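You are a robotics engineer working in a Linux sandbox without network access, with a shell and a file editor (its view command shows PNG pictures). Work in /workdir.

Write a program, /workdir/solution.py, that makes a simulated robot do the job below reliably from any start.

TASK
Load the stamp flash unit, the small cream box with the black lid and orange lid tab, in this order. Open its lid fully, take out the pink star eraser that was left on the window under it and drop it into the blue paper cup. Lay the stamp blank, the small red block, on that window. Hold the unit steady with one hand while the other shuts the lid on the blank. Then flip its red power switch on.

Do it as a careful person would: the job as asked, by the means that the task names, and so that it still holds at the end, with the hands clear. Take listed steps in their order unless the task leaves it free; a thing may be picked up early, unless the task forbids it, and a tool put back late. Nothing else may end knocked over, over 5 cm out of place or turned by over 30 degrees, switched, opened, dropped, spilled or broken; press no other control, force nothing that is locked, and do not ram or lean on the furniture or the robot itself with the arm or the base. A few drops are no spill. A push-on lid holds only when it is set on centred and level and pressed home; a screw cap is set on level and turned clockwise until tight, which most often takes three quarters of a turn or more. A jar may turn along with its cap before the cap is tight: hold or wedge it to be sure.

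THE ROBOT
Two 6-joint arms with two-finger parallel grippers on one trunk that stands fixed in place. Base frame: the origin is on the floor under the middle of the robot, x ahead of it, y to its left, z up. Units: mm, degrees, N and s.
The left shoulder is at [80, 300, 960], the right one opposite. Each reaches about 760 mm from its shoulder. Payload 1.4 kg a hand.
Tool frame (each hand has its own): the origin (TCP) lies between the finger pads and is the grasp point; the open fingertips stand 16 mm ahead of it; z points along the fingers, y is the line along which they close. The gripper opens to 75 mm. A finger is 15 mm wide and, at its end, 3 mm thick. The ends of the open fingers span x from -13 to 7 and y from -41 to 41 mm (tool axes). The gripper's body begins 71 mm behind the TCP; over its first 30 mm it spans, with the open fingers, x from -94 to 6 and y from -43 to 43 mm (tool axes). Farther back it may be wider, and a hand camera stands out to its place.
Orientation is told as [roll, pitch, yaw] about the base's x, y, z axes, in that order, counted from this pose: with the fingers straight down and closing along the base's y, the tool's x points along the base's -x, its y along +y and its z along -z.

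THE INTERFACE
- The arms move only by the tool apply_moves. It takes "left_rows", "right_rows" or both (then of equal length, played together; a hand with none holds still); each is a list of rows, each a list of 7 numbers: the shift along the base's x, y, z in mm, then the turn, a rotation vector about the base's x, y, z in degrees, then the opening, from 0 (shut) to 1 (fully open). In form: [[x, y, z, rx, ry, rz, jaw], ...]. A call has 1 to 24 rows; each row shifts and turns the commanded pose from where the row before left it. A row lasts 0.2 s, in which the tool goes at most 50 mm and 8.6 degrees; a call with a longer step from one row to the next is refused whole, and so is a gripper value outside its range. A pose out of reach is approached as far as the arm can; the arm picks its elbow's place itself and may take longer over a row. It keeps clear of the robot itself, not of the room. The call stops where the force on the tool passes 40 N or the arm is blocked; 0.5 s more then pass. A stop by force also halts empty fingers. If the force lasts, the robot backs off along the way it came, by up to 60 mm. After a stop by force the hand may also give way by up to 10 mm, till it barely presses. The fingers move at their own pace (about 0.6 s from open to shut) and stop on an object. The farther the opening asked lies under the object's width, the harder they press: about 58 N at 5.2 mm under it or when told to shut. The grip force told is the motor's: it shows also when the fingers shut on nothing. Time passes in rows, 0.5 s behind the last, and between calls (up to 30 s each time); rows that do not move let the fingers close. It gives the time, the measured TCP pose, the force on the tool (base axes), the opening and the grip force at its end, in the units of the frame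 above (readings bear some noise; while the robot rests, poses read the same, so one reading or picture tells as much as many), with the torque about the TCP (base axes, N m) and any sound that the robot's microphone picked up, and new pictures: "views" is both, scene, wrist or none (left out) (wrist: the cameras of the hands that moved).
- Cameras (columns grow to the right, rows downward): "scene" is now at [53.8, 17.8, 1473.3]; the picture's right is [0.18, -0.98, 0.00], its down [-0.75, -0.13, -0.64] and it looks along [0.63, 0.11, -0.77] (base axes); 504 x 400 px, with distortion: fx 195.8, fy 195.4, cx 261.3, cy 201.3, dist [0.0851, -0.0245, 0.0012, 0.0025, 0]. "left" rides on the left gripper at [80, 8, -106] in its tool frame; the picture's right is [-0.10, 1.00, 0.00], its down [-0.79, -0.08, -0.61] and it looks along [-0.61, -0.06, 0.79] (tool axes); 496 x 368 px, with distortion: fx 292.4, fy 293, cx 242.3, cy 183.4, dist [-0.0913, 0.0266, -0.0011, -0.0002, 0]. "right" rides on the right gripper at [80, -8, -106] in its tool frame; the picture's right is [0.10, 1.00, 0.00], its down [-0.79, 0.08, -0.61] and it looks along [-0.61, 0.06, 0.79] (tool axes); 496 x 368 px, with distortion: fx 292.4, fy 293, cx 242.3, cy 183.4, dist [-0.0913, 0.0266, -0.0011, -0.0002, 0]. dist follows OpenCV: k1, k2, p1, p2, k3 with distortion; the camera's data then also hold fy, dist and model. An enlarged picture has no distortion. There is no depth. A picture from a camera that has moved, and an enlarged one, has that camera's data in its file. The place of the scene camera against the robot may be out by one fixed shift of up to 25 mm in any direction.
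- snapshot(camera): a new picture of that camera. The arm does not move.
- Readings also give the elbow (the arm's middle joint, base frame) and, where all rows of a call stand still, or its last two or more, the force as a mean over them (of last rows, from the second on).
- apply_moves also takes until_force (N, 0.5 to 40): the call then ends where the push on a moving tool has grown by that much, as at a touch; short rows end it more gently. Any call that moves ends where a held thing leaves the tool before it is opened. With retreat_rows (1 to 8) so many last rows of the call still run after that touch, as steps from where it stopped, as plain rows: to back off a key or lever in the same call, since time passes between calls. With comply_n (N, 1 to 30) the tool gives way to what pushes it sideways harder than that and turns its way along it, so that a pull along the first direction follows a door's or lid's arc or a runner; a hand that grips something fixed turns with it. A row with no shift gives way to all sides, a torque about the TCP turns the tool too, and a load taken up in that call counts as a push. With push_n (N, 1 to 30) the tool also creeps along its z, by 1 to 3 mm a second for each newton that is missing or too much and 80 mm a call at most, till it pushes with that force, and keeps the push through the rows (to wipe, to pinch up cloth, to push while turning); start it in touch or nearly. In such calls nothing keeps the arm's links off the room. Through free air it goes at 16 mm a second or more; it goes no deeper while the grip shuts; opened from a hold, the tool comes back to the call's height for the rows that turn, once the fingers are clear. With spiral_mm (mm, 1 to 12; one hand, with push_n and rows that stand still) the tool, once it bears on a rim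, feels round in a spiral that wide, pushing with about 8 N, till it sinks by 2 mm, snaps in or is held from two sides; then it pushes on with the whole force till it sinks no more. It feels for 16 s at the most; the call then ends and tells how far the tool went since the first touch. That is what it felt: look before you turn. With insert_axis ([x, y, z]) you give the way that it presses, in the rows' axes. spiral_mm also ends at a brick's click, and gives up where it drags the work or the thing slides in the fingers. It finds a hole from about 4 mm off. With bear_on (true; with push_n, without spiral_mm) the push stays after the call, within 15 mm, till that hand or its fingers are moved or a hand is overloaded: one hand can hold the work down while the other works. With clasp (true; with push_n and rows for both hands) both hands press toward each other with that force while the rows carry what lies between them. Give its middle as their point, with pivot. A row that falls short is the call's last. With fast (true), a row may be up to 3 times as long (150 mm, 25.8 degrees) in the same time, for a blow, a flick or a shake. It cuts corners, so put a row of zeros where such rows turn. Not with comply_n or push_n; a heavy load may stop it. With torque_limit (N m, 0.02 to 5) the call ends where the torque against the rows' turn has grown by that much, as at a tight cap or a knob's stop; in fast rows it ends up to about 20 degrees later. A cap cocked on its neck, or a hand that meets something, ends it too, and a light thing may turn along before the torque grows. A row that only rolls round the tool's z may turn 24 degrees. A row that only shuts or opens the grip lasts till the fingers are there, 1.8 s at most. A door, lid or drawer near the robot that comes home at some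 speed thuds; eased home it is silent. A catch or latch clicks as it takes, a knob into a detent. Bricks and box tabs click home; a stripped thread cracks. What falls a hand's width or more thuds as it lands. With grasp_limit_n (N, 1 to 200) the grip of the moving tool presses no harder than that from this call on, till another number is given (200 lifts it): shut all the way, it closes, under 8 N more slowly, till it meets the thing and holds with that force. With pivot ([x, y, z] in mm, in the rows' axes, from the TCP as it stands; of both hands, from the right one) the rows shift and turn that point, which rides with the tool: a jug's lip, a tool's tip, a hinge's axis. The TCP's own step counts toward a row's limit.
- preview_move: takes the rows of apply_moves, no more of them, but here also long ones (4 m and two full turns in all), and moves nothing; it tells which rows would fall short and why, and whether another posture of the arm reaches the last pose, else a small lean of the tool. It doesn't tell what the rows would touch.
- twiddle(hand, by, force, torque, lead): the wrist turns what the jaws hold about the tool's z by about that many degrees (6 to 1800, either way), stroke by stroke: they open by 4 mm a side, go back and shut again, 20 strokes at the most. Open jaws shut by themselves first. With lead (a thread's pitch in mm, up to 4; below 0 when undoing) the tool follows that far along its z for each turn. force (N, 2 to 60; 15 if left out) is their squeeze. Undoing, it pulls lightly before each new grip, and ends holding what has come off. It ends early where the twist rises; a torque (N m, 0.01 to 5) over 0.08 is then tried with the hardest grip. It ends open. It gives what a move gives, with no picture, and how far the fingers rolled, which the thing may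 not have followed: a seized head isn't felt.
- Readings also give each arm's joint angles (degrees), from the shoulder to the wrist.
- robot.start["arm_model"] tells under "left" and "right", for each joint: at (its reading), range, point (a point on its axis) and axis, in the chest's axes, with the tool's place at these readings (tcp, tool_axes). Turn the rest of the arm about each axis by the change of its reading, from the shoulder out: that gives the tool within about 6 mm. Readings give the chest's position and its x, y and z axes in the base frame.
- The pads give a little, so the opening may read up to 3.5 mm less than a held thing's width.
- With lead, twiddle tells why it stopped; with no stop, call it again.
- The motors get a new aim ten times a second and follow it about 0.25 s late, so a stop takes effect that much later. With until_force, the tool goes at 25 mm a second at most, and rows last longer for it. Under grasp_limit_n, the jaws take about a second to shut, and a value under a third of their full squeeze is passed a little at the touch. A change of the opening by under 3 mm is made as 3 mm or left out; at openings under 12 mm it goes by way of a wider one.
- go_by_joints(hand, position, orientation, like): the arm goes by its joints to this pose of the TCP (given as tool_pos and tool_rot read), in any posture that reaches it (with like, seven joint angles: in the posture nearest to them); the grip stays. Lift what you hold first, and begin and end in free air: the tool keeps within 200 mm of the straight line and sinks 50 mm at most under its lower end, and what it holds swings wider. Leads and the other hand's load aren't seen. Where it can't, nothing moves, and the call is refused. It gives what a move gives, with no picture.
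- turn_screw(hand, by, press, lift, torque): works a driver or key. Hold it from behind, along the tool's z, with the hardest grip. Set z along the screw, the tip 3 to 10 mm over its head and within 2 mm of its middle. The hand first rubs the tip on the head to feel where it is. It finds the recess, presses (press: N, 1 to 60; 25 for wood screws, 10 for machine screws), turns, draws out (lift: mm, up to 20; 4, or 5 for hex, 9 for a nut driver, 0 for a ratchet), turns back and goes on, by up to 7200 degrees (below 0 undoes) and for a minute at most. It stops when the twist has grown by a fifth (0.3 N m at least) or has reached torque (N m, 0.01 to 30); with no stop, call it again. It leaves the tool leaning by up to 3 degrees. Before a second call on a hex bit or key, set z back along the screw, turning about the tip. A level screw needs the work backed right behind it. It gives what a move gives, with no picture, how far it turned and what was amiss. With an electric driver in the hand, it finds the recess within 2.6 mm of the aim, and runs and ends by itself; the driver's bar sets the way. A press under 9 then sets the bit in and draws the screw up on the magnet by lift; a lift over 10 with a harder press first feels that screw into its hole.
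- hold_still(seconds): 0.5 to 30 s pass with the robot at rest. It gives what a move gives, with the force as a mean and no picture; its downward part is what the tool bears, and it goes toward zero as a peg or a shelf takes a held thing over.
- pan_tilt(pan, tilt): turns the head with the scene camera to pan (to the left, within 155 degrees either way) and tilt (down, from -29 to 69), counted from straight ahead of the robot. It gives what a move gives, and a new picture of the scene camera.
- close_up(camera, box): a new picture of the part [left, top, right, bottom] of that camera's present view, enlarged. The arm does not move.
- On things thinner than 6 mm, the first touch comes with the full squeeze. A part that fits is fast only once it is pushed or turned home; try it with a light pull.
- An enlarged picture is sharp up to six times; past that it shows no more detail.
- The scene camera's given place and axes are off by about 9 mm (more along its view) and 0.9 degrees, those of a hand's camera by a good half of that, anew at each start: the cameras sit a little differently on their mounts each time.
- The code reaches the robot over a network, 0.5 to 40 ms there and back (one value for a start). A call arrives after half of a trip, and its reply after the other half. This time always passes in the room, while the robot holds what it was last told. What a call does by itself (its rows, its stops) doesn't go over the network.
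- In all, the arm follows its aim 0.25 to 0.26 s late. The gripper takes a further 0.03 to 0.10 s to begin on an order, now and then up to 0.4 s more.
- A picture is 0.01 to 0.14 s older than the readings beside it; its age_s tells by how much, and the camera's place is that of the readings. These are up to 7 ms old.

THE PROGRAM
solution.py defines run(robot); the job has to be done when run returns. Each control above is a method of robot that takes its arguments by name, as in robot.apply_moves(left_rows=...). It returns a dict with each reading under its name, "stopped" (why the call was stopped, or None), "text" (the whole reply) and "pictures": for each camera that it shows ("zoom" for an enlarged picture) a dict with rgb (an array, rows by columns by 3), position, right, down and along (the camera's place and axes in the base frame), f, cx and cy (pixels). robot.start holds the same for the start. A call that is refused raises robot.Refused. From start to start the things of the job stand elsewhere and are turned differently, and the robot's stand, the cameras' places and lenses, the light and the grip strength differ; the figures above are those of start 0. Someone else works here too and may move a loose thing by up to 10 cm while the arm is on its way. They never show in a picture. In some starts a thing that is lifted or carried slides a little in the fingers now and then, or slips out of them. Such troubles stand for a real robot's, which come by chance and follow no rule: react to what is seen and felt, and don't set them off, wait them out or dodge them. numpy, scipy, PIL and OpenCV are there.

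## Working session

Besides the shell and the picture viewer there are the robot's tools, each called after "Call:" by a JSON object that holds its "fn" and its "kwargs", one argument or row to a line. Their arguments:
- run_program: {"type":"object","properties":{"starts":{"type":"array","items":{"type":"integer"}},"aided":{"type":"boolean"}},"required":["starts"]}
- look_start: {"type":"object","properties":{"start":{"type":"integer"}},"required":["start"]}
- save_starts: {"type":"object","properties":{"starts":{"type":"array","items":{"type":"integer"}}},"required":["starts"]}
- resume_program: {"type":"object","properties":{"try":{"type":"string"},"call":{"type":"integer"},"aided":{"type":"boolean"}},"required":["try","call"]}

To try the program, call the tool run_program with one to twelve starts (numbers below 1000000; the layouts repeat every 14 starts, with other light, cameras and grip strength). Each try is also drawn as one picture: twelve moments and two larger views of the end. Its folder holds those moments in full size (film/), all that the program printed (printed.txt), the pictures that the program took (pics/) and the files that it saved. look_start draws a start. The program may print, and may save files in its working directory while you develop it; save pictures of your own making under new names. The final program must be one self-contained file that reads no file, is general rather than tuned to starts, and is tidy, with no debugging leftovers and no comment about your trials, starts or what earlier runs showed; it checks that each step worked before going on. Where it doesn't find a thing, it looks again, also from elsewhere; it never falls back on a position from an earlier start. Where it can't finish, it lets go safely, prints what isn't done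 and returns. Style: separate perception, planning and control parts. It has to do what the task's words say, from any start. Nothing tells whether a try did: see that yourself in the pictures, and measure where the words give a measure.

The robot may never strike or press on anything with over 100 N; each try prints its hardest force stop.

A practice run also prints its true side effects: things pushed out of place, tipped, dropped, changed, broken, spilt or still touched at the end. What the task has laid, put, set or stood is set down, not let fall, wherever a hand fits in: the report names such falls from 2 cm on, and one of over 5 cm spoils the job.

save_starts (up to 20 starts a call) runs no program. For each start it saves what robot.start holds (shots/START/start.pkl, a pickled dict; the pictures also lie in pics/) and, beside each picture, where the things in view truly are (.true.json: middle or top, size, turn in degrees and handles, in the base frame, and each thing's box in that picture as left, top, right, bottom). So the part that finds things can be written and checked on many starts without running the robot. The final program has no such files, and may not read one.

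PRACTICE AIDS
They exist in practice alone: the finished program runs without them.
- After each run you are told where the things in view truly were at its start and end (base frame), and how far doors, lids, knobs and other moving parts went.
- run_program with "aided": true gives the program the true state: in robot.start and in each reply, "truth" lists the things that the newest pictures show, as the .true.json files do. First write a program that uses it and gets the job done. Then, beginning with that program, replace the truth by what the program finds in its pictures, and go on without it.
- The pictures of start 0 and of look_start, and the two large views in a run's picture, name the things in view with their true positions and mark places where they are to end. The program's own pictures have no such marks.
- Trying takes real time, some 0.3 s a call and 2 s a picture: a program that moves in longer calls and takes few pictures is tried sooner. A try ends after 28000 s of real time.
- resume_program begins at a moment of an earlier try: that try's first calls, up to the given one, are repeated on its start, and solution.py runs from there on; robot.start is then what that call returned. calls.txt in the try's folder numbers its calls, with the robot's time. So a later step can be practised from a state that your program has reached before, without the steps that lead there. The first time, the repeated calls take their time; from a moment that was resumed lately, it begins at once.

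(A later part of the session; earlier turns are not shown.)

Call:
{"fn": "run_program", "kwargs": {
  "starts": [511,512,513,514,515,516,517]
}}

```text
start 511: the program ran to its end; ended at 579 s after 319 calls; force stops 0; side effects: none; picture: runs/034_start511/film.png
truly, at the start (base frame, mm): flash unit lid middle [683.0, -37.0, 991.0], turned to -0.0 degrees (shut 0.0, open 100.0); treat cup middle [564.0, -260.0, 915.0], turned 105.0 degrees; stamp blank middle [598.0, 137.0, 891.0], turned -36.0 degrees; stamp flash unit middle [670.0, -50.0, 931.0], turned -45.0 degrees; stamp flash unit power switch middle [547.0, -74.0, 916.0], turned to -0.0 degrees (shut 0.0, open 48.0); sign pouch middle [524.0, 394.0, 882.0], turned -93.0 degrees; sign pouch middle [520.0, 400.0, 881.0], turned -91.0 degrees; bunting flag middle [525.0, -420.0, 880.0], its own corners [[460.0, -365.0, 880.0], [460.0, -475.0, 880.0], [590.0, -475.0, 880.0], [590.0, -365.0, 880.0]], 100% lying open; mini notebook drawer middle [631.0, 318.0, 759.0], slid to 0.0 (shut 0.0, open 315.0); heat bench ribbon spool drawer middle [631.0, -348.0, 759.0], slid to 0.0 (shut 0.0, open 315.0); stamp flash unit flash button middle [674.0, -145.0, 964.0], slid to -0.0 (shut 0.0, open 3.0); presser foot middle [710.0, -326.0, 995.0], slid to 30.0 (shut 0.0, open 30.0); bar tack machine power switch middle [637.0, -570.0, 984.0], turned to -0.0 degrees (shut 0.0, open 48.0); laminator middle [760.0, 390.0, 960.0], turned -90.0 degrees; thread reel middle [700.0, -490.0, 1154.0], turned -90.0 degrees
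truly, at the end (base frame, mm): flash unit lid middle [683.0, -37.0, 992.0], turned to 0.2 degrees (shut 0.0, open 100.0); treat cup middle [557.0, -262.0, 915.0], turned 106.0 degrees; stamp blank middle [674.0, -45.0, 971.0], turned -71.0 degrees; flash window top [672.0, -48.0, 960.0], turned -45.0 degrees; stamp flash unit middle [670.0, -50.0, 931.0], turned -45.0 degrees; stamp flash unit power switch middle [548.0, -73.0, 928.0], turned to 48.0 degrees (shut 0.0, open 48.0); sign pouch middle [520.0, 400.0, 881.0], turned -91.0 degrees; sign pouch middle [524.0, 394.0, 882.0], turned -93.0 degrees; bunting flag middle [525.0, -420.0, 880.0], its own corners [[460.0, -365.0, 880.0], [460.0, -475.0, 880.0], [590.0, -475.0, 880.0], [590.0, -365.0, 880.0]], 100% lying open; laminator power switch middle [630.0, 425.0, 934.0], turned to -0.0 degrees (shut 0.0, open 48.0); bar tack machine sew button middle [632.0, -490.0, 934.0], slid to -0.0 (shut 0.0, open 3.0); tacker needle bar middle [700.0, -355.0, 1026.0], slid to -0.0 (shut 0.0, open 40.0); bar tack machine power switch middle [637.0, -570.0, 984.0], turned to -0.0 degrees (shut 0.0, open 48.0); presser foot middle [710.0, -326.0, 995.0], slid to 30.0 (shut 0.0, open 30.0); thread reel middle [700.0, -490.0, 1154.0], turned -90.0 degrees; stamp flash unit flash button middle [674.0, -145.0, 964.0], slid to -0.0 (shut 0.0, open 3.0)
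truly, parts that move: flash unit lid turns from 0 (shut) to 100 (open) degrees: -0 at the start, -0 to 100 on the way, 0.2 at the end; stamp flash unit power switch turns from 0 (shut) to 48 (open) degrees: -0 at the start, -0 to 48 on the way, 48 at the end; mini notebook drawer slides from 0 (shut) to 315 (open) mm: 0 at the start, 0 to 0 on the way, 0 at the end; heat bench ribbon spool drawer slides from 0 (shut) to 315 (open) mm: 0 at the start, 0 to 0 on the way, 0 at the end; stamp flash unit flash button slides from 0 (shut) to 3 (open) mm: -0 at the start, -0 to -0 on the way, -0 at the end; presser foot slides from 0 (shut) to 30 (open) mm: 30 at the start, 30 to 30 on the way, 30 at the end; bar tack machine power switch turns from 0 (shut) to 48 (open) degrees: -0 at the start, -0 to -0 on the way, -0 at the end; laminator power switch turns from 0 (shut) to 48 (open) degrees: -0 at the start, -0 to -0 on the way, -0 at the end
shut_lid: the blank is not seen under the lid where it was laid
Done: the eraser is in the cup, the blank lies under the shut lid, and the unit is on.

start 512: the program ran to its end; ended at 375 s after 209 calls; force stops 0; side effects: none; picture: runs/034_start512/film.png
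truly, at the start (base frame, mm): flash unit lid middle [733.0, 63.0, 991.0], turned to -0.0 degrees (shut 0.0, open 100.0); treat cup middle [587.0, -159.0, 915.0], turned -90.0 degrees; stamp blank middle [540.0, 217.0, 891.0], turned -143.0 degrees; stamp flash unit middle [720.0, 50.0, 931.0], turned -45.0 degrees; stamp flash unit power switch middle [597.0, 26.0, 916.0], turned to -0.0 degrees (shut 0.0, open 48.0); bunting flag middle [575.0, -320.0, 880.0], its own corners [[510.0, -265.0, 880.0], [510.0, -375.0, 880.0], [640.0, -375.0, 880.0], [640.0, -265.0, 880.0]], 100% lying open; sign pouch middle [574.0, 494.0, 882.0], turned -93.0 degrees; sign pouch middle [570.0, 500.0, 881.0], turned -91.0 degrees; heat bench ribbon spool drawer middle [681.0, -248.0, 759.0], slid to 0.0 (shut 0.0, open 315.0); mini notebook drawer middle [681.0, 418.0, 759.0], slid to 0.0 (shut 0.0, open 315.0); bar tack machine power switch middle [687.0, -470.0, 984.0], turned to -0.0 degrees (shut 0.0, open 48.0); laminator power switch middle [680.0, 525.0, 934.0], turned to -0.0 degrees (shut 0.0, open 48.0); presser foot middle [760.0, -226.0, 995.0], slid to 30.0 (shut 0.0, open 30.0); stamp flash unit flash button middle [724.0, -45.0, 964.0], slid to -0.0 (shut 0.0, open 3.0)
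truly, at the end (base frame, mm): flash unit lid middle [733.0, 63.0, 992.0], turned to 0.2 degrees (shut 0.0, open 100.0); treat cup middle [587.0, -159.0, 915.0], turned -90.0 degrees; stamp blank middle [729.0, 52.0, 971.0], turned 159.0 degrees; flash window top [722.0, 52.0, 960.0], turned -45.0 degrees; stamp flash unit middle [720.0, 50.0, 931.0], turned -45.0 degrees; stamp flash unit power switch middle [598.0, 27.0, 928.0], turned to 48.0 degrees (shut 0.0, open 48.0); bunting flag middle [575.0, -320.0, 880.0], its own corners [[510.0, -265.0, 880.0], [510.0, -375.0, 880.0], [640.0, -375.0, 880.0], [640.0, -265.0, 880.0]], 100% lying open; sign pouch middle [570.0, 500.0, 881.0], turned -91.0 degrees; sign pouch middle [574.0, 494.0, 882.0], turned -93.0 degrees; bar tack machine power switch middle [687.0, -470.0, 984.0], turned to -0.0 degrees (shut 0.0, open 48.0); bar tack machine sew button middle [682.0, -390.0, 934.0], slid to -0.0 (shut 0.0, open 3.0); laminator power switch middle [680.0, 525.0, 934.0], turned to -0.0 degrees (shut 0.0, open 48.0); thread reel middle [750.0, -390.0, 1154.0], turned -90.0 degrees; tacker needle bar middle [750.0, -255.0, 1026.0], slid to -0.0 (shut 0.0, open 40.0); tacker handwheel middle [750.0, -523.0, 1085.0], turned to 0.0 degrees (shut 0.0, open 360.0); presser foot middle [760.0, -226.0, 995.0], slid to 30.0 (shut 0.0, open 30.0)
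truly, parts that move: flash unit lid turns from 0 (shut) to 100 (open) degrees: -0 at the start, -0 to 100 on the way, 0.2 at the end; stamp flash unit power switch turns from 0 (shut) to 48 (open) degrees: -0 at the start, -0 to 48 on the way, 48 at the end; heat bench ribbon spool drawer slides from 0 (shut) to 315 (open) mm: 0 at the start, 0 to 0 on the way, 0 at the end; mini notebook drawer slides from 0 (shut) to 315 (open) mm: 0 at the start, 0 to 0 on the way, 0 at the end; bar tack machine power switch turns from 0 (shut) to 48 (open) degrees: -0 at the start, -0 to -0 on the way, -0 at the end; laminator power switch turns from 0 (shut) to 48 (open) degrees: -0 at the start, -0 to -0 on the way, -0 at the end; presser foot slides from 0 (shut) to 30 (open) mm: 30 at the start, 30 to 30 on the way, 30 at the end; stamp flash unit flash button slides from 0 (shut) to 3 (open) mm: -0 at the start, -0 to -0 on the way, -0 at the end
Done: the eraser is in the cup, the blank lies under the shut lid, and the unit is on.

start 513: the program ran to its end; ended at 585 s after 333 calls; force stops 0; side effects: none; picture: runs/034_start513/film.png
truly, at the start (base frame, mm): flash unit lid middle [633.0, 63.0, 991.0], turned to -0.0 degrees (shut 0.0, open 100.0); treat cup middle [502.0, -200.0, 915.0], turned 37.0 degrees; stamp blank middle [435.0, 272.0, 891.0], turned 107.0 degrees; stamp flash unit middle [620.0, 50.0, 931.0], turned -45.0 degrees; stamp flash unit power switch middle [497.0, 26.0, 916.0], turned to -0.0 degrees (shut 0.0, open 48.0); bunting flag middle [475.0, -320.0, 880.0], its own corners [[410.0, -265.0, 880.0], [410.0, -375.0, 880.0], [540.0, -375.0, 880.0], [540.0, -265.0, 880.0]], 100% lying open; sign pouch middle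 [474.0, 494.0, 882.0], turned -93.0 degrees; sign pouch middle [470.0, 500.0, 881.0], turned -91.0 degrees; heat bench ribbon spool drawer middle [581.0, -248.0, 759.0], slid to 0.0 (shut 0.0, open 315.0); mini notebook drawer middle [581.0, 418.0, 759.0], slid to 0.0 (shut 0.0, open 315.0); bar tack machine power switch middle [587.0, -470.0, 984.0], turned to -0.0 degrees (shut 0.0, open 48.0); laminator power switch middle [580.0, 525.0, 934.0], turned to -0.0 degrees (shut 0.0, open 48.0); presser foot middle [660.0, -226.0, 995.0], slid to 30.0 (shut 0.0, open 30.0); stamp flash unit flash button middle [624.0, -45.0, 964.0], slid to -0.0 (shut 0.0, open 3.0); thread reel middle [650.0, -390.0, 1154.0], turned -90.0 degrees
truly, at the end (base frame, mm): flash unit lid middle [633.0, 63.0, 992.0], turned to 0.2 degrees (shut 0.0, open 100.0); treat cup middle [502.0, -200.0, 915.0], turned 36.0 degrees; stamp blank middle [621.0, 55.0, 971.0], turned 32.0 degrees; flash window top [622.0, 52.0, 960.0], turned -45.0 degrees; stamp flash unit middle [620.0, 50.0, 931.0], turned -45.0 degrees; stamp flash unit power switch middle [498.0, 26.0, 928.0], turned to 48.0 degrees (shut 0.0, open 48.0); bunting flag middle [475.0, -320.0, 880.0], its own corners [[410.0, -265.0, 880.0], [410.0, -375.0, 880.0], [540.0, -375.0, 880.0], [540.0, -265.0, 880.0]], 100% lying open; sign pouch middle [474.0, 494.0, 882.0], turned -93.0 degrees; sign pouch middle [470.0, 500.0, 881.0], turned -91.0 degrees; bar tack machine power switch middle [587.0, -470.0, 984.0], turned to -0.0 degrees (shut 0.0, open 48.0); bar tack machine sew button middle [582.0, -390.0, 934.0], slid to -0.0 (shut 0.0, open 3.0); thread reel middle [650.0, -390.0, 1154.0], turned -90.0 degrees; laminator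 power switch middle [580.0, 525.0, 934.0], turned to -0.0 degrees (shut 0.0, open 48.0); tacker needle bar middle [650.0, -255.0, 1026.0], slid to -0.0 (shut 0.0, open 40.0); tacker handwheel middle [650.0, -523.0, 1085.0], turned to 0.0 degrees (shut 0.0, open 360.0); presser foot middle [660.0, -226.0, 995.0], slid to 30.0 (shut 0.0, open 30.0)
truly, parts that move: flash unit lid turns from 0 (shut) to 100 (open) degrees: -0 at the start, -0 to 100 on the way, 0.2 at the end; stamp flash unit power switch turns from 0 (shut) to 48 (open) degrees: -0 at the start, -0 to 48 on the way, 48 at the end; heat bench ribbon spool drawer slides from 0 (shut) to 315 (open) mm: 0 at the start, 0 to 0 on the way, 0 at the end; mini notebook drawer slides from 0 (shut) to 315 (open) mm: 0 at the start, 0 to 0 on the way, 0 at the end; bar tack machine power switch turns from 0 (shut) to 48 (open) degrees: -0 at the start, -0 to -0 on the way, -0 at the end; laminator power switch turns from 0 (shut) to 48 (open) degrees: -0 at the start, -0 to -0 on the way, -0 at the end; presser foot slides from 0 (shut) to 30 (open) mm: 30 at the start, 30 to 30 on the way, 30 at the end; stamp flash unit flash button slides from 0 (shut) to 3 (open) mm: -0 at the start, -0 to -0 on the way, -0 at the end
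shut_lid: the blank is not seen under the lid where it was laid
Done: the eraser is in the cup, the blank lies under the shut lid, and the unit is on.

start 514: the program ran to its end; ended at 557 s after 314 calls; force stops 0; side effects: none; picture: runs/034_start514/film.png
truly, at the start (base frame, mm): flash unit lid middle [633.0, -37.0, 991.0], turned to -0.0 degrees (shut 0.0, open 100.0); treat cup middle [468.0, -240.0, 915.0], turned 0.0 degrees; stamp blank middle [444.0, 141.0, 891.0], turned 136.0 degrees; stamp flash unit middle [620.0, -50.0, 931.0], turned -45.0 degrees; stamp flash unit power switch middle [497.0, -74.0, 916.0], turned to -0.0 degrees (shut 0.0, open 48.0); sign pouch middle [470.0, 400.0, 881.0], turned -91.0 degrees; sign pouch middle [474.0, 394.0, 882.0], turned -93.0 degrees; bunting flag middle [475.0, -420.0, 880.0], its own corners [[410.0, -365.0, 880.0], [410.0, -475.0, 880.0], [540.0, -475.0, 880.0], [540.0, -365.0, 880.0]], 100% lying open; mini notebook drawer middle [581.0, 318.0, 759.0], slid to 0.0 (shut 0.0, open 315.0); heat bench ribbon spool drawer middle [581.0, -348.0, 759.0], slid to 0.0 (shut 0.0, open 315.0); stamp flash unit flash button middle [624.0, -145.0, 964.0], slid to -0.0 (shut 0.0, open 3.0); presser foot middle [660.0, -326.0, 995.0], slid to 30.0 (shut 0.0, open 30.0); bar tack machine power switch middle [587.0, -570.0, 984.0], turned to -0.0 degrees (shut 0.0, open 48.0); laminator middle [710.0, 390.0, 960.0], turned -90.0 degrees
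truly, at the end (base frame, mm): flash unit lid middle [633.0, -37.0, 992.0], turned to 0.2 degrees (shut 0.0, open 100.0); treat cup middle [468.0, -240.0, 915.0], turned 0.0 degrees; stamp blank middle [627.0, -46.0, 971.0], turned 114.0 degrees; flash window top [622.0, -48.0, 960.0], turned -45.0 degrees; stamp flash unit middle [620.0, -50.0, 931.0], turned -45.0 degrees; stamp flash unit power switch middle [498.0, -74.0, 928.0], turned to 48.0 degrees (shut 0.0, open 48.0); bunting flag middle [475.0, -420.0, 880.0], its own corners [[410.0, -365.0, 880.0], [410.0, -475.0, 880.0], [540.0, -475.0, 880.0], [540.0, -365.0, 880.0]], 100% lying open; sign pouch middle [470.0, 400.0, 881.0], turned -91.0 degrees; sign pouch middle [474.0, 394.0, 882.0], turned -93.0 degrees; laminator power switch middle [580.0, 425.0, 934.0], turned to -0.0 degrees (shut 0.0, open 48.0); bar tack machine sew button middle [582.0, -490.0, 934.0], slid to -0.0 (shut 0.0, open 3.0); tacker needle bar middle [650.0, -355.0, 1026.0], slid to -0.0 (shut 0.0, open 40.0); bar tack machine power switch middle [587.0, -570.0, 984.0], turned to -0.0 degrees (shut 0.0, open 48.0); thread reel middle [650.0, -490.0, 1154.0], turned -90.0 degrees; presser foot middle [660.0, -326.0, 995.0], slid to 30.0 (shut 0.0, open 30.0); tacker handwheel middle [650.0, -623.0, 1085.0], turned to 0.0 degrees (shut 0.0, open 360.0)
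truly, parts that move: flash unit lid turns from 0 (shut) to 100 (open) degrees: -0 at the start, -0 to 100 on the way, 0.2 at the end; stamp flash unit power switch turns from 0 (shut) to 48 (open) degrees: -0 at the start, -0 to 48 on the way, 48 at the end; mini notebook drawer slides from 0 (shut) to 315 (open) mm: 0 at the start, 0 to 0 on the way, 0 at the end; heat bench ribbon spool drawer slides from 0 (shut) to 315 (open) mm: 0 at the start, 0 to 0 on the way, 0 at the end; stamp flash unit flash button slides from 0 (shut) to 3 (open) mm: -0 at the start, -0 to -0 on the way, -0 at the end; presser foot slides from 0 (shut) to 30 (open) mm: 30 at the start, 30 to 30 on the way, 30 at the end; bar tack machine power switch turns from 0 (shut) to 48 (open) degrees: -0 at the start, -0 to -0 on the way, -0 at the end; laminator power switch turns from 0 (shut) to 48 (open) degrees: -0 at the start, -0 to -0 on the way, -0 at the end
shut_lid: the blank is not seen under the lid where it was laid
Done: the eraser is in the cup, the blank lies under the shut lid, and the unit is on.

start 515: the program ran to its end; ended at 355 s after 202 calls; force stops 0; side effects: none; picture: runs/034_start515/film.png
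truly, at the start (base frame, mm): flash unit lid middle [683.0, -37.0, 991.0], turned to -0.0 degrees (shut 0.0, open 100.0); treat cup middle [542.0, -242.0, 915.0], turned 2.0 degrees; stamp blank middle [579.0, 131.0, 891.0], turned -49.0 degrees; stamp flash unit middle [670.0, -50.0, 931.0], turned -45.0 degrees; stamp flash unit power switch middle [547.0, -74.0, 916.0], turned to -0.0 degrees (shut 0.0, open 48.0); sign pouch middle [524.0, 394.0, 882.0], turned -93.0 degrees; sign pouch middle [520.0, 400.0, 881.0], turned -91.0 degrees; bunting flag middle [525.0, -420.0, 880.0], its own corners [[460.0, -365.0, 880.0], [460.0, -475.0, 880.0], [590.0, -475.0, 880.0], [590.0, -365.0, 880.0]], 100% lying open; mini notebook drawer middle [631.0, 318.0, 759.0], slid to 0.0 (shut 0.0, open 315.0); heat bench ribbon spool drawer middle [631.0, -348.0, 759.0], slid to 0.0 (shut 0.0, open 315.0); stamp flash unit flash button middle [674.0, -145.0, 964.0], slid to -0.0 (shut 0.0, open 3.0); presser foot middle [710.0, -326.0, 995.0], slid to 30.0 (shut 0.0, open 30.0); bar tack machine power switch middle [637.0, -570.0, 984.0], turned to -0.0 degrees (shut 0.0, open 48.0); laminator middle [760.0, 390.0, 960.0], turned -90.0 degrees; thread reel middle [700.0, -490.0, 1154.0], turned -90.0 degrees
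truly, at the end (base frame, mm): flash unit lid middle [683.0, -37.0, 992.0], turned to 0.2 degrees (shut 0.0, open 100.0); treat cup middle [542.0, -242.0, 915.0], turned 1.0 degrees; stamp blank middle [676.0, -48.0, 971.0], turned -30.0 degrees; flash window top [672.0, -48.0, 960.0], turned -45.0 degrees; stamp flash unit middle [670.0, -50.0, 931.0], turned -45.0 degrees; stamp flash unit power switch middle [547.0, -74.0, 928.0], turned to 47.7 degrees (shut 0.0, open 48.0); bunting flag middle [525.0, -420.0, 880.0], its own corners [[460.0, -365.0, 880.0], [460.0, -475.0, 880.0], [590.0, -475.0, 880.0], [590.0, -365.0, 880.0]], 100% lying open; sign pouch middle [520.0, 400.0, 881.0], turned -91.0 degrees; sign pouch middle [524.0, 394.0, 882.0], turned -93.0 degrees; laminator power switch middle [630.0, 425.0, 934.0], turned to -0.0 degrees (shut 0.0, open 48.0); bar tack machine sew button middle [632.0, -490.0, 934.0], slid to -0.0 (shut 0.0, open 3.0); bar tack machine power switch middle [637.0, -570.0, 984.0], turned to -0.0 degrees (shut 0.0, open 48.0); tacker needle bar middle [700.0, -355.0, 1026.0], slid to -0.0 (shut 0.0, open 40.0); thread reel middle [700.0, -490.0, 1154.0], turned -90.0 degrees; presser foot middle [710.0, -326.0, 995.0], slid to 30.0 (shut 0.0, open 30.0); tacker handwheel middle [700.0, -623.0, 1085.0], turned to 0.0 degrees (shut 0.0, open 360.0)
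truly, parts that move: flash unit lid turns from 0 (shut) to 100 (open) degrees: -0 at the start, -0 to 100 on the way, 0.2 at the end; stamp flash unit power switch turns from 0 (shut) to 48 (open) degrees: -0 at the start, -0 to 47.7 on the way, 47.7 at the end; mini notebook drawer slides from 0 (shut) to 315 (open) mm: 0 at the start, 0 to 0 on the way, 0 at the end; heat bench ribbon spool drawer slides from 0 (shut) to 315 (open) mm: 0 at the start, 0 to 0 on the way, 0 at the end; stamp flash unit flash button slides from 0 (shut) to 3 (open) mm: -0 at the start, -0 to -0 on the way, -0 at the end; presser foot slides from 0 (shut) to 30 (open) mm: 30 at the start, 30 to 30 on the way, 30 at the end; bar tack machine power switch turns from 0 (shut) to 48 (open) degrees: -0 at the start, -0 to -0 on the way, -0 at the end; laminator power switch turns from 0 (shut) to 48 (open) degrees: -0 at the start, -0 to -0 on the way, -0 at the end
Done: the eraser is in the cup, the blank lies under the shut lid, and the unit is on.

start 516: the program ran to its end; ended at 465 s after 267 calls; force stops 0; side effects: none; picture: runs/034_start516/film.png
truly, at the start (base frame, mm): flash unit lid middle [683.0, -87.0, 991.0], turned to -0.0 degrees (shut 0.0, open 100.0); treat cup middle [475.0, -279.0, 915.0], turned -2.0 degrees; stamp blank middle [573.0, 177.0, 891.0], turned -47.0 degrees; stamp flash unit middle [670.0, -100.0, 931.0], turned -45.0 degrees; stamp flash unit power switch middle [547.0, -124.0, 916.0], turned to -0.0 degrees (shut 0.0, open 48.0); sign pouch middle [520.0, 350.0, 881.0], turned -91.0 degrees; sign pouch middle [524.0, 344.0, 882.0], turned -93.0 degrees; mini notebook drawer middle [631.0, 268.0, 759.0], slid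 to 0.0 (shut 0.0, open 315.0); bunting flag middle [525.0, -470.0, 880.0], its own corners [[460.0, -415.0, 880.0], [460.0, -525.0, 880.0], [590.0, -525.0, 880.0], [590.0, -415.0, 880.0]], 100% lying open; heat bench ribbon spool drawer middle [631.0, -398.0, 759.0], slid to 0.0 (shut 0.0, open 315.0); laminator middle [760.0, 340.0, 960.0], turned -90.0 degrees; stamp flash unit flash button middle [674.0, -195.0, 964.0], slid to -0.0 (shut 0.0, open 3.0); bar tack machine sew button middle [632.0, -540.0, 934.0], slid to -0.0 (shut 0.0, open 3.0); presser foot middle [710.0, -376.0, 995.0], slid to 30.0 (shut 0.0, open 30.0)
truly, at the end (base frame, mm): flash unit lid middle [683.0, -87.0, 992.0], turned to 0.2 degrees (shut 0.0, open 100.0); treat cup middle [475.0, -279.0, 915.0], turned -3.0 degrees; stamp blank middle [673.0, -93.0, 971.0], turned -34.0 degrees; flash window top [672.0, -98.0, 960.0], turned -45.0 degrees; stamp flash unit middle [670.0, -100.0, 931.0], turned -45.0 degrees; stamp flash unit power switch middle [548.0, -123.0, 928.0], turned to 48.0 degrees (shut 0.0, open 48.0); sign pouch middle [520.0, 350.0, 881.0], turned -91.0 degrees; sign pouch middle [524.0, 344.0, 882.0], turned -93.0 degrees; bunting flag middle [525.0, -470.0, 880.0], its own corners [[460.0, -415.0, 880.0], [460.0, -525.0, 880.0], [590.0, -525.0, 880.0], [590.0, -415.0, 880.0]], 100% lying open; laminator power switch middle [630.0, 375.0, 934.0], turned to -0.0 degrees (shut 0.0, open 48.0); tacker needle bar middle [700.0, -405.0, 1026.0], slid to -0.0 (shut 0.0, open 40.0); bar tack machine sew button middle [632.0, -540.0, 934.0], slid to -0.0 (shut 0.0, open 3.0); presser foot middle [710.0, -376.0, 995.0], slid to 30.0 (shut 0.0, open 30.0); bar tack machine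 power switch middle [637.0, -620.0, 984.0], turned to -0.0 degrees (shut 0.0, open 48.0); stamp flash unit flash button middle [674.0, -195.0, 964.0], slid to -0.0 (shut 0.0, open 3.0); thread reel middle [700.0, -540.0, 1154.0], turned -90.0 degrees
truly, parts that move: flash unit lid turns from 0 (shut) to 100 (open) degrees: -0 at the start, -0 to 100 on the way, 0.2 at the end; stamp flash unit power switch turns from 0 (shut) to 48 (open) degrees: -0 at the start, -0 to 48 on the way, 48 at the end; mini notebook drawer slides from 0 (shut) to 315 (open) mm: 0 at the start, 0 to 0 on the way, 0 at the end; heat bench ribbon spool drawer slides from 0 (shut) to 315 (open) mm: 0 at the start, 0 to 0 on the way, 0 at the end; stamp flash unit flash button slides from 0 (shut) to 3 (open) mm: -0 at the start, -0 to -0 on the way, -0 at the end; bar tack machine sew button slides from 0 (shut) to 3 (open) mm: -0 at the start, -0 to -0 on the way, -0 at the end; presser foot slides from 0 (shut) to 30 (open) mm: 30 at the start, 30 to 30 on the way, 30 at the end; laminator power switch turns from 0 (shut) to 48 (open) degrees: -0 at the start, -0 to -0 on the way, -0 at the end
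shut_lid: the blank is no longer on the window
Done: the eraser is in the cup, the blank lies under the shut lid, and the unit is on.

start 517: the program ran to its end; ended at 401 s after 231 calls; force stops 0; side effects: none; picture: runs/034_start517/film.png
truly, at the start (base frame, mm): flash unit lid middle [633.0, 63.0, 991.0], turned to -0.0 degrees (shut 0.0, open 100.0); treat cup middle [510.0, -179.0, 915.0], turned 40.0 degrees; stamp blank middle [492.0, 313.0, 891.0], turned 101.0 degrees; stamp flash unit middle [620.0, 50.0, 931.0], turned -45.0 degrees; stamp flash unit power switch middle [497.0, 26.0, 916.0], turned to -0.0 degrees (shut 0.0, open 48.0); bunting flag middle [475.0, -320.0, 880.0], its own corners [[410.0, -265.0, 880.0], [410.0, -375.0, 880.0], [540.0, -375.0, 880.0], [540.0, -265.0, 880.0]], 100% lying open; sign pouch middle [474.0, 494.0, 882.0], turned -93.0 degrees; sign pouch middle [470.0, 500.0, 881.0], turned -91.0 degrees; bar tack machine sew button middle [582.0, -390.0, 934.0], slid to -0.0 (shut 0.0, open 3.0); heat bench ribbon spool drawer middle [581.0, -248.0, 759.0], slid to 0.0 (shut 0.0, open 315.0); mini notebook drawer middle [581.0, 418.0, 759.0], slid to 0.0 (shut 0.0, open 315.0); bar tack machine power switch middle [587.0, -470.0, 984.0], turned to -0.0 degrees (shut 0.0, open 48.0); laminator power switch middle [580.0, 525.0, 934.0], turned to -0.0 degrees (shut 0.0, open 48.0); presser foot middle [660.0, -226.0, 995.0], slid to 30.0 (shut 0.0, open 30.0); stamp flash unit flash button middle [624.0, -45.0, 964.0], slid to -0.0 (shut 0.0, open 3.0); thread reel middle [650.0, -390.0, 1154.0], turned -90.0 degrees
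truly, at the end (base frame, mm): flash unit lid middle [633.0, 63.0, 992.0], turned to 0.3 degrees (shut 0.0, open 100.0); treat cup middle [504.0, -179.0, 915.0], turned 34.0 degrees; stamp blank middle [622.0, 54.0, 971.0], turned 69.0 degrees; flash window top [622.0, 52.0, 960.0], turned -45.0 degrees; stamp flash unit middle [620.0, 50.0, 931.0], turned -45.0 degrees; stamp flash unit power switch middle [498.0, 27.0, 928.0], turned to 48.0 degrees (shut 0.0, open 48.0); bunting flag middle [475.0, -320.0, 880.0], its own corners [[410.0, -265.0, 880.0], [410.0, -375.0, 880.0], [540.0, -375.0, 880.0], [540.0, -265.0, 880.0]], 100% lying open; sign pouch middle [474.0, 494.0, 882.0], turned -93.0 degrees; sign pouch middle [470.0, 500.0, 881.0], turned -91.0 degrees; bar tack machine power switch middle [587.0, -470.0, 984.0], turned to -0.0 degrees (shut 0.0, open 48.0); bar tack machine sew button middle [582.0, -390.0, 934.0], slid to -0.0 (shut 0.0, open 3.0); laminator power switch middle [580.0, 525.0, 934.0], turned to -0.0 degrees (shut 0.0, open 48.0); thread reel middle [650.0, -390.0, 1154.0], turned -90.0 degrees; tacker handwheel middle [650.0, -523.0, 1085.0], turned to 0.0 degrees (shut 0.0, open 360.0); tacker needle bar middle [650.0, -255.0, 1026.0], slid to -0.0 (shut 0.0, open 40.0); presser foot middle [660.0, -226.0, 995.0], slid to 30.0 (shut 0.0, open 30.0)
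truly, parts that move: flash unit lid turns from 0 (shut) to 100 (open) degrees: -0 at the start, -0 to 100 on the way, 0.3 at the end; stamp flash unit power switch turns from 0 (shut) to 48 (open) degrees: -0 at the start, -0 to 48 on the way, 48 at the end; bar tack machine sew button slides from 0 (shut) to 3 (open) mm: -0 at the start, -0 to -0 on the way, -0 at the end; heat bench ribbon spool drawer slides from 0 (shut) to 315 (open) mm: 0 at the start, 0 to 0 on the way, 0 at the end; mini notebook drawer slides from 0 (shut) to 315 (open) mm: 0 at the start, 0 to 0 on the way, 0 at the end; bar tack machine power switch turns from 0 (shut) to 48 (open) degrees: -0 at the start, -0 to -0 on the way, -0 at the end; laminator power switch turns from 0 (shut) to 48 (open) degrees: -0 at the start, -0 to -0 on the way, -0 at the end; presser foot slides from 0 (shut) to 30 (open) mm: 30 at the start, 30 to 30 on the way, 30 at the end
bin_eraser: the fingers did not close on the eraser
Done: the eraser is in the cup, the blank lies under the shut lid, and the unit is on.
```

```bash
cd /workdir; md5sum solution.py dev/final_v2.py; ls runs | tail -20; ls runs/034_start511; ls runs/034_start511/pics; cat runs/034_start511/printed.txt; cat dev/lib.py | head -60
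```

```text
6d658eb142dfefb3fcdc45e27207989d  solution.py
6d658eb142dfefb3fcdc45e27207989d  dev/final_v2.py
032_start416
032_start417
032_start418
032_start419
032_start420
032_start421
033_start504
033_start505
033_start506
033_start507
033_start508
033_start509
033_start510
034_start511
034_start512
034_start513
034_start514
034_start515
034_start516
034_start517
calls.txt
film
film.png
pics
printed.txt
solution.py
000_left.json
000_left.png
000_right.json
000_right.png
000_scene.json
000_scene.png
005_left.json
005_left.png
010_right.json
010_right.png
011_scene.json
011_scene.png
012_scene.json
012_scene.png
013_zoom.json
013_zoom.png
014_scene.json
014_scene.png
015_zoom.json
015_zoom.png
016_scene.json
016_scene.png
017_zoom.json
017_zoom.png
020_left.json
020_left.png
025_right.json
025_right.png
029_zoom.json
029_zoom.png
032_left.json
032_left.png
035_left.json
035_left.png
070_zoom.json
070_zoom.png
071_zoom.json
071_zoom.png
072_scene.json
072_scene.png
073_zoom.json
073_zoom.png
074_scene.json
074_scene.png
075_zoom.json
075_zoom.png
078_right.json
078_right.png
081_right.json
081_right.png
084_right.json
084_right.png
094_right.json
094_right.png
096_right.json
096_right.png
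102_scene.json
102_scene.png
103_zoom.json
103_zoom.png
104_zoom.json
104_zoom.png
107_right.json
107_right.png
112_zoom.json
112_zoom.png
113_scene.json
113_scene.png
114_zoom.json
114_zoom.png
116_left.json
116_left.png
120_left.json
120_left.png
122_left.json
122_left.png
134_left.json
134_left.png
144_scene.json
144_scene.png
145_zoom.json
145_zoom.png
146_zoom.json
146_zoom.png
148_left.json
148_left.png
151_left.json
151_left.png
157_right.json
157_right.png
160_right.json
160_right.png
166_scene.json
166_scene.png
167_zoom.json
167_zoom.png
200_zoom.json
200_zoom.png
203_left.json
203_left.png
206_zoom.json
206_zoom.png
208_left.json
208_left.png
211_left.json
211_left.png
242_zoom.json
242_zoom.png
243_scene.json
243_scene.png
244_zoom.json
244_zoom.png
246_right.json
246_right.png
249_right.json
249_right.png
252_right.json
252_right.png
261_right.json
261_right.png
272_scene.json
272_scene.png
273_zoom.json
273_zoom.png
274_zoom.json
274_zoom.png
276_left.json
276_left.png
278_left.json
278_left.png
284_right.json
284_right.png
287_right.json
287_right.png
292_scene.json
292_scene.png
293_zoom.json
293_zoom.png
324_zoom.json
324_zoom.png
326_left.json
326_left.png
331_right.json
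331_right.png
334_zoom.json
334_zoom.png
335_zoom.json
335_zoom.png
336_scene.json
336_scene.png
337_zoom.json
337_zoom.png
339_right.json
339_right.png
341_right.json
341_right.png
343_right.json
343_right.png
361_zoom.json
361_zoom.png
362_zoom.json
362_zoom.png
shut_lid: the blank is not seen under the lid where it was laid
Done: the eraser is in the cup, the blank lies under the shut lid, and the unit is on.
import glob,pickle,sys,os
for f in sorted(glob.glob('/workdir/src/[a-z]_*.py')): exec(compile(open(f).read(),f,'exec'))
np.set_printoptions(suppress=True, precision=1, linewidth=220)
from PIL import Image
def load(run): return pickle.load(open(glob.glob(f'/workdir/runs/{run}*')[0]+'/log.pkl','rb'))
def rpose(r,h): return Pose(r[h+'_tool_pos'],Rotation.from_euler('xyz',r[h+'_tool_rot'],degrees=True).as_matrix()@FINGERS_DOWN)
def draw(view,parts,scale=1):
    im=cv2.resize(view.rgb,None,fx=scale,fy=scale,interpolation=cv2.INTER_CUBIC); o=Outline(view,parts,3)
    for p,s in zip(o.pixels,view.shows(o.pixels)): cv2.circle(im,tuple(np.round((p+.5)*scale-.5).astype(int)),1 if scale>1 else 0,(0,255,0) if s else (255,0,255),-1)
    return im
def sheet(ims,cols,out='/tmp/a.png',w=None):
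    h0,w0=ims[0].shape[:2]
    if w: h0,w0=int(h0*w/w0),w
    ims=[cv2.resize(i,(w0,h0),interpolation=cv2.INTER_AREA) for i in ims]
    while len(ims)%cols: ims.append(ims[0]*0)
    Image.fromarray(np.vstack([np.hstack(ims[k:k+cols]) for k in range(0,len(ims),cols)])).save(out)
```

```bash
cd /workdir; cat runs/034_start511/calls.txt | cut -c1-160 | head -260
```

```text
1 1.9 s apply_moves
2 4.7 s apply_moves
3 5.4 s apply_moves
4 5.5 s snapshot
5 7.5 s apply_moves
6 10.2 s apply_moves
7 11.0 s apply_moves
8 11.0 s snapshot
9 12.2 s pan_tilt
10 12.3 s snapshot
11 12.6 s close_up
12 13.0 s snapshot
13 13.1 s close_up
14 13.1 s snapshot
15 13.2 s close_up
16 19.7 s apply_moves
17 19.8 s snapshot
18 24.7 s apply_moves
19 25.4 s apply_moves
20 28.8 s apply_moves
21 28.9 s snapshot
22 32.8 s apply_moves
23 33.5 s apply_moves
24 33.6 s close_up
25 38.9 s apply_moves
26 38.9 s snapshot
27 44.7 s apply_moves
28 44.7 s snapshot
29 47.2 s apply_moves
30 48.5 s apply_moves
31 50.5 s apply_moves
32 52.2 s apply_moves
33 54.0 s apply_moves
34 55.7 s apply_moves
35 57.4 s apply_moves
36 59.2 s apply_moves
37 60.9 s apply_moves
38 62.7 s apply_moves
39 64.4 s apply_moves
40 66.2 s apply_moves
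41 67.9 s apply_moves
42 69.6 s apply_moves
43 71.4 s apply_moves
44 73.1 s apply_moves
45 74.9 s apply_moves
46 76.6 s apply_moves
47 78.1 s apply_moves
48 79.7 s apply_moves
49 81.4 s apply_moves
50 82.4 s apply_moves
51 83.7 s apply_moves
52 86.2 s apply_moves
53 90.4 s apply_moves
54 91.4 s apply_moves
55 91.4 s close_up
56 91.9 s close_up
57 92.4 s snapshot
58 92.5 s close_up
59 92.6 s snapshot
60 92.7 s close_up
61 98.3 s apply_moves
62 98.4 s snapshot
63 101.4 s apply_moves
64 102.8 s apply_moves
65 102.8 s snapshot
66 105.5 s apply_moves
67 105.6 s snapshot
68 108.1 s apply_moves
69 109.5 s apply_moves
70 111.2 s apply_moves
71 113.1 s apply_moves
72 113.9 s apply_moves
73 115.8 s apply_moves
74 119.5 s apply_moves
75 119.5 s snapshot
76 122.6 s apply_moves
77 122.7 s snapshot
78 124.6 s apply_moves
79 126.7 s apply_moves
80 129.7 s apply_moves
81 130.6 s apply_moves
82 130.7 s snapshot
83 130.8 s close_up
84 130.8 s close_up
85 136.4 s apply_moves
86 137.1 s apply_moves
87 137.2 s snapshot
88 142.6 s apply_moves
89 143.3 s apply_moves
90 144.1 s apply_moves
91 144.1 s close_up
92 144.5 s snapshot
93 144.6 s close_up
94 151.3 s apply_moves
95 151.3 s snapshot
96 154.3 s apply_moves
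97 155.6 s apply_moves
98 155.7 s snapshot
99 158.5 s apply_moves
100 158.6 s snapshot
101 161.0 s apply_moves
102 162.3 s apply_moves
103 163.7 s apply_moves
104 165.0 s apply_moves
105 166.8 s apply_moves
106 168.7 s apply_moves
107 169.4 s apply_moves
108 171.8 s apply_moves
109 176.2 s apply_moves
110 176.2 s snapshot
111 179.4 s apply_moves
112 180.8 s apply_moves
113 182.1 s apply_moves
114 184.5 s apply_moves
115 185.4 s apply_moves
116 188.2 s apply_moves
117 193.4 s apply_moves
118 194.3 s apply_moves
119 194.3 s snapshot
120 194.4 s close_up
121 196.5 s close_up
122 201.7 s apply_moves
123 201.7 s snapshot
124 205.1 s apply_moves
125 205.2 s snapshot
126 207.7 s apply_moves
127 209.0 s apply_moves
128 211.0 s apply_moves
129 212.5 s apply_moves
130 215.9 s apply_moves
131 215.9 s snapshot
132 219.8 s apply_moves
133 219.9 s snapshot
134 223.8 s apply_moves
135 226.0 s apply_moves
136 227.3 s apply_moves
137 230.3 s apply_moves
138 230.3 s snapshot
139 230.4 s close_up
140 234.2 s apply_moves
141 235.9 s apply_moves
142 237.7 s apply_moves
143 239.4 s apply_moves
144 241.2 s apply_moves
145 242.9 s apply_moves
146 244.7 s apply_moves
147 246.4 s apply_moves
148 248.1 s apply_moves
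149 249.9 s apply_moves
150 251.6 s apply_moves
151 253.4 s apply_moves
152 258.7 s apply_moves
153 264.1 s apply_moves
154 269.4 s apply_moves
155 272.4 s apply_moves
156 274.1 s apply_moves
157 275.8 s apply_moves
158 278.4 s apply_moves
159 279.3 s apply_moves
160 280.7 s apply_moves
161 282.0 s apply_moves
162 284.8 s apply_moves
163 288.1 s apply_moves
164 293.5 s apply_moves
165 294.6 s apply_moves
166 298.2 s apply_moves
167 299.3 s apply_moves
168 299.4 s close_up
169 304.2 s apply_moves
170 304.2 s snapshot
171 308.9 s apply_moves
172 309.6 s apply_moves
173 309.7 s close_up
174 314.9 s apply_moves
175 315.0 s snapshot
176 320.5 s apply_moves
177 320.5 s snapshot
178 322.9 s apply_moves
179 324.2 s apply_moves
180 326.2 s apply_moves
181 327.1 s apply_moves
182 328.9 s apply_moves
183 330.6 s apply_moves
184 332.4 s apply_moves
185 334.1 s apply_moves
186 335.9 s apply_moves
187 337.6 s apply_moves
188 339.3 s apply_moves
189 341.1 s apply_moves
190 342.8 s apply_moves
191 344.6 s apply_moves
192 346.3 s apply_moves
193 348.1 s apply_moves
194 349.8 s apply_moves
195 351.5 s apply_moves
196 353.1 s apply_moves
197 354.6 s apply_moves
198 356.2 s apply_moves
199 358.1 s apply_moves
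200 359.1 s apply_moves
201 360.4 s apply_moves
202 361.7 s apply_moves
203 364.3 s apply_moves
204 368.5 s apply_moves
205 369.4 s apply_moves
206 369.4 s close_up
207 369.9 s snapshot
208 370.0 s close_up
209 376.2 s apply_moves
210 376.2 s snapshot
211 380.1 s apply_moves
212 381.4 s apply_moves
213 381.5 s snapshot
214 384.1 s apply_moves
215 385.5 s apply_moves
216 385.5 s snapshot
217 387.9 s apply_moves
218 389.3 s apply_moves
219 391.0 s apply_moves
220 392.8 s apply_moves
221 393.5 s apply_moves
222 395.9 s apply_moves
223 398.4 s apply_moves
224 398.5 s snapshot
225 401.7 s apply_moves
226 403.1 s apply_moves
227 404.4 s apply_moves
228 405.8 s apply_moves
229 408.1 s apply_moves
230 409.1 s apply_moves
231 412.0 s apply_moves
232 416.4 s apply_moves
233 417.1 s apply_moves
234 417.1 s snapshot
235 417.2 s close_up
236 419.3 s close_up
237 424.5 s apply_moves
238 424.5 s snapshot
239 427.9 s apply_moves
240 428.0 s snapshot
241 430.5 s apply_moves
242 431.8 s apply_moves
243 433.8 s apply_moves
244 435.1 s apply_moves
245 438.5 s apply_moves
246 438.5 s snapshot
247 442.3 s apply_moves
248 442.4 s snapshot
249 446.3 s apply_moves
250 448.5 s apply_moves
251 449.8 s apply_moves
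252 452.8 s apply_moves
253 452.8 s snapshot
254 452.9 s close_up
255 456.6 s apply_moves
256 458.4 s apply_moves
257 460.1 s apply_moves
258 461.9 s apply_moves
259 463.6 s apply_moves
260 465.3 s apply_moves
```

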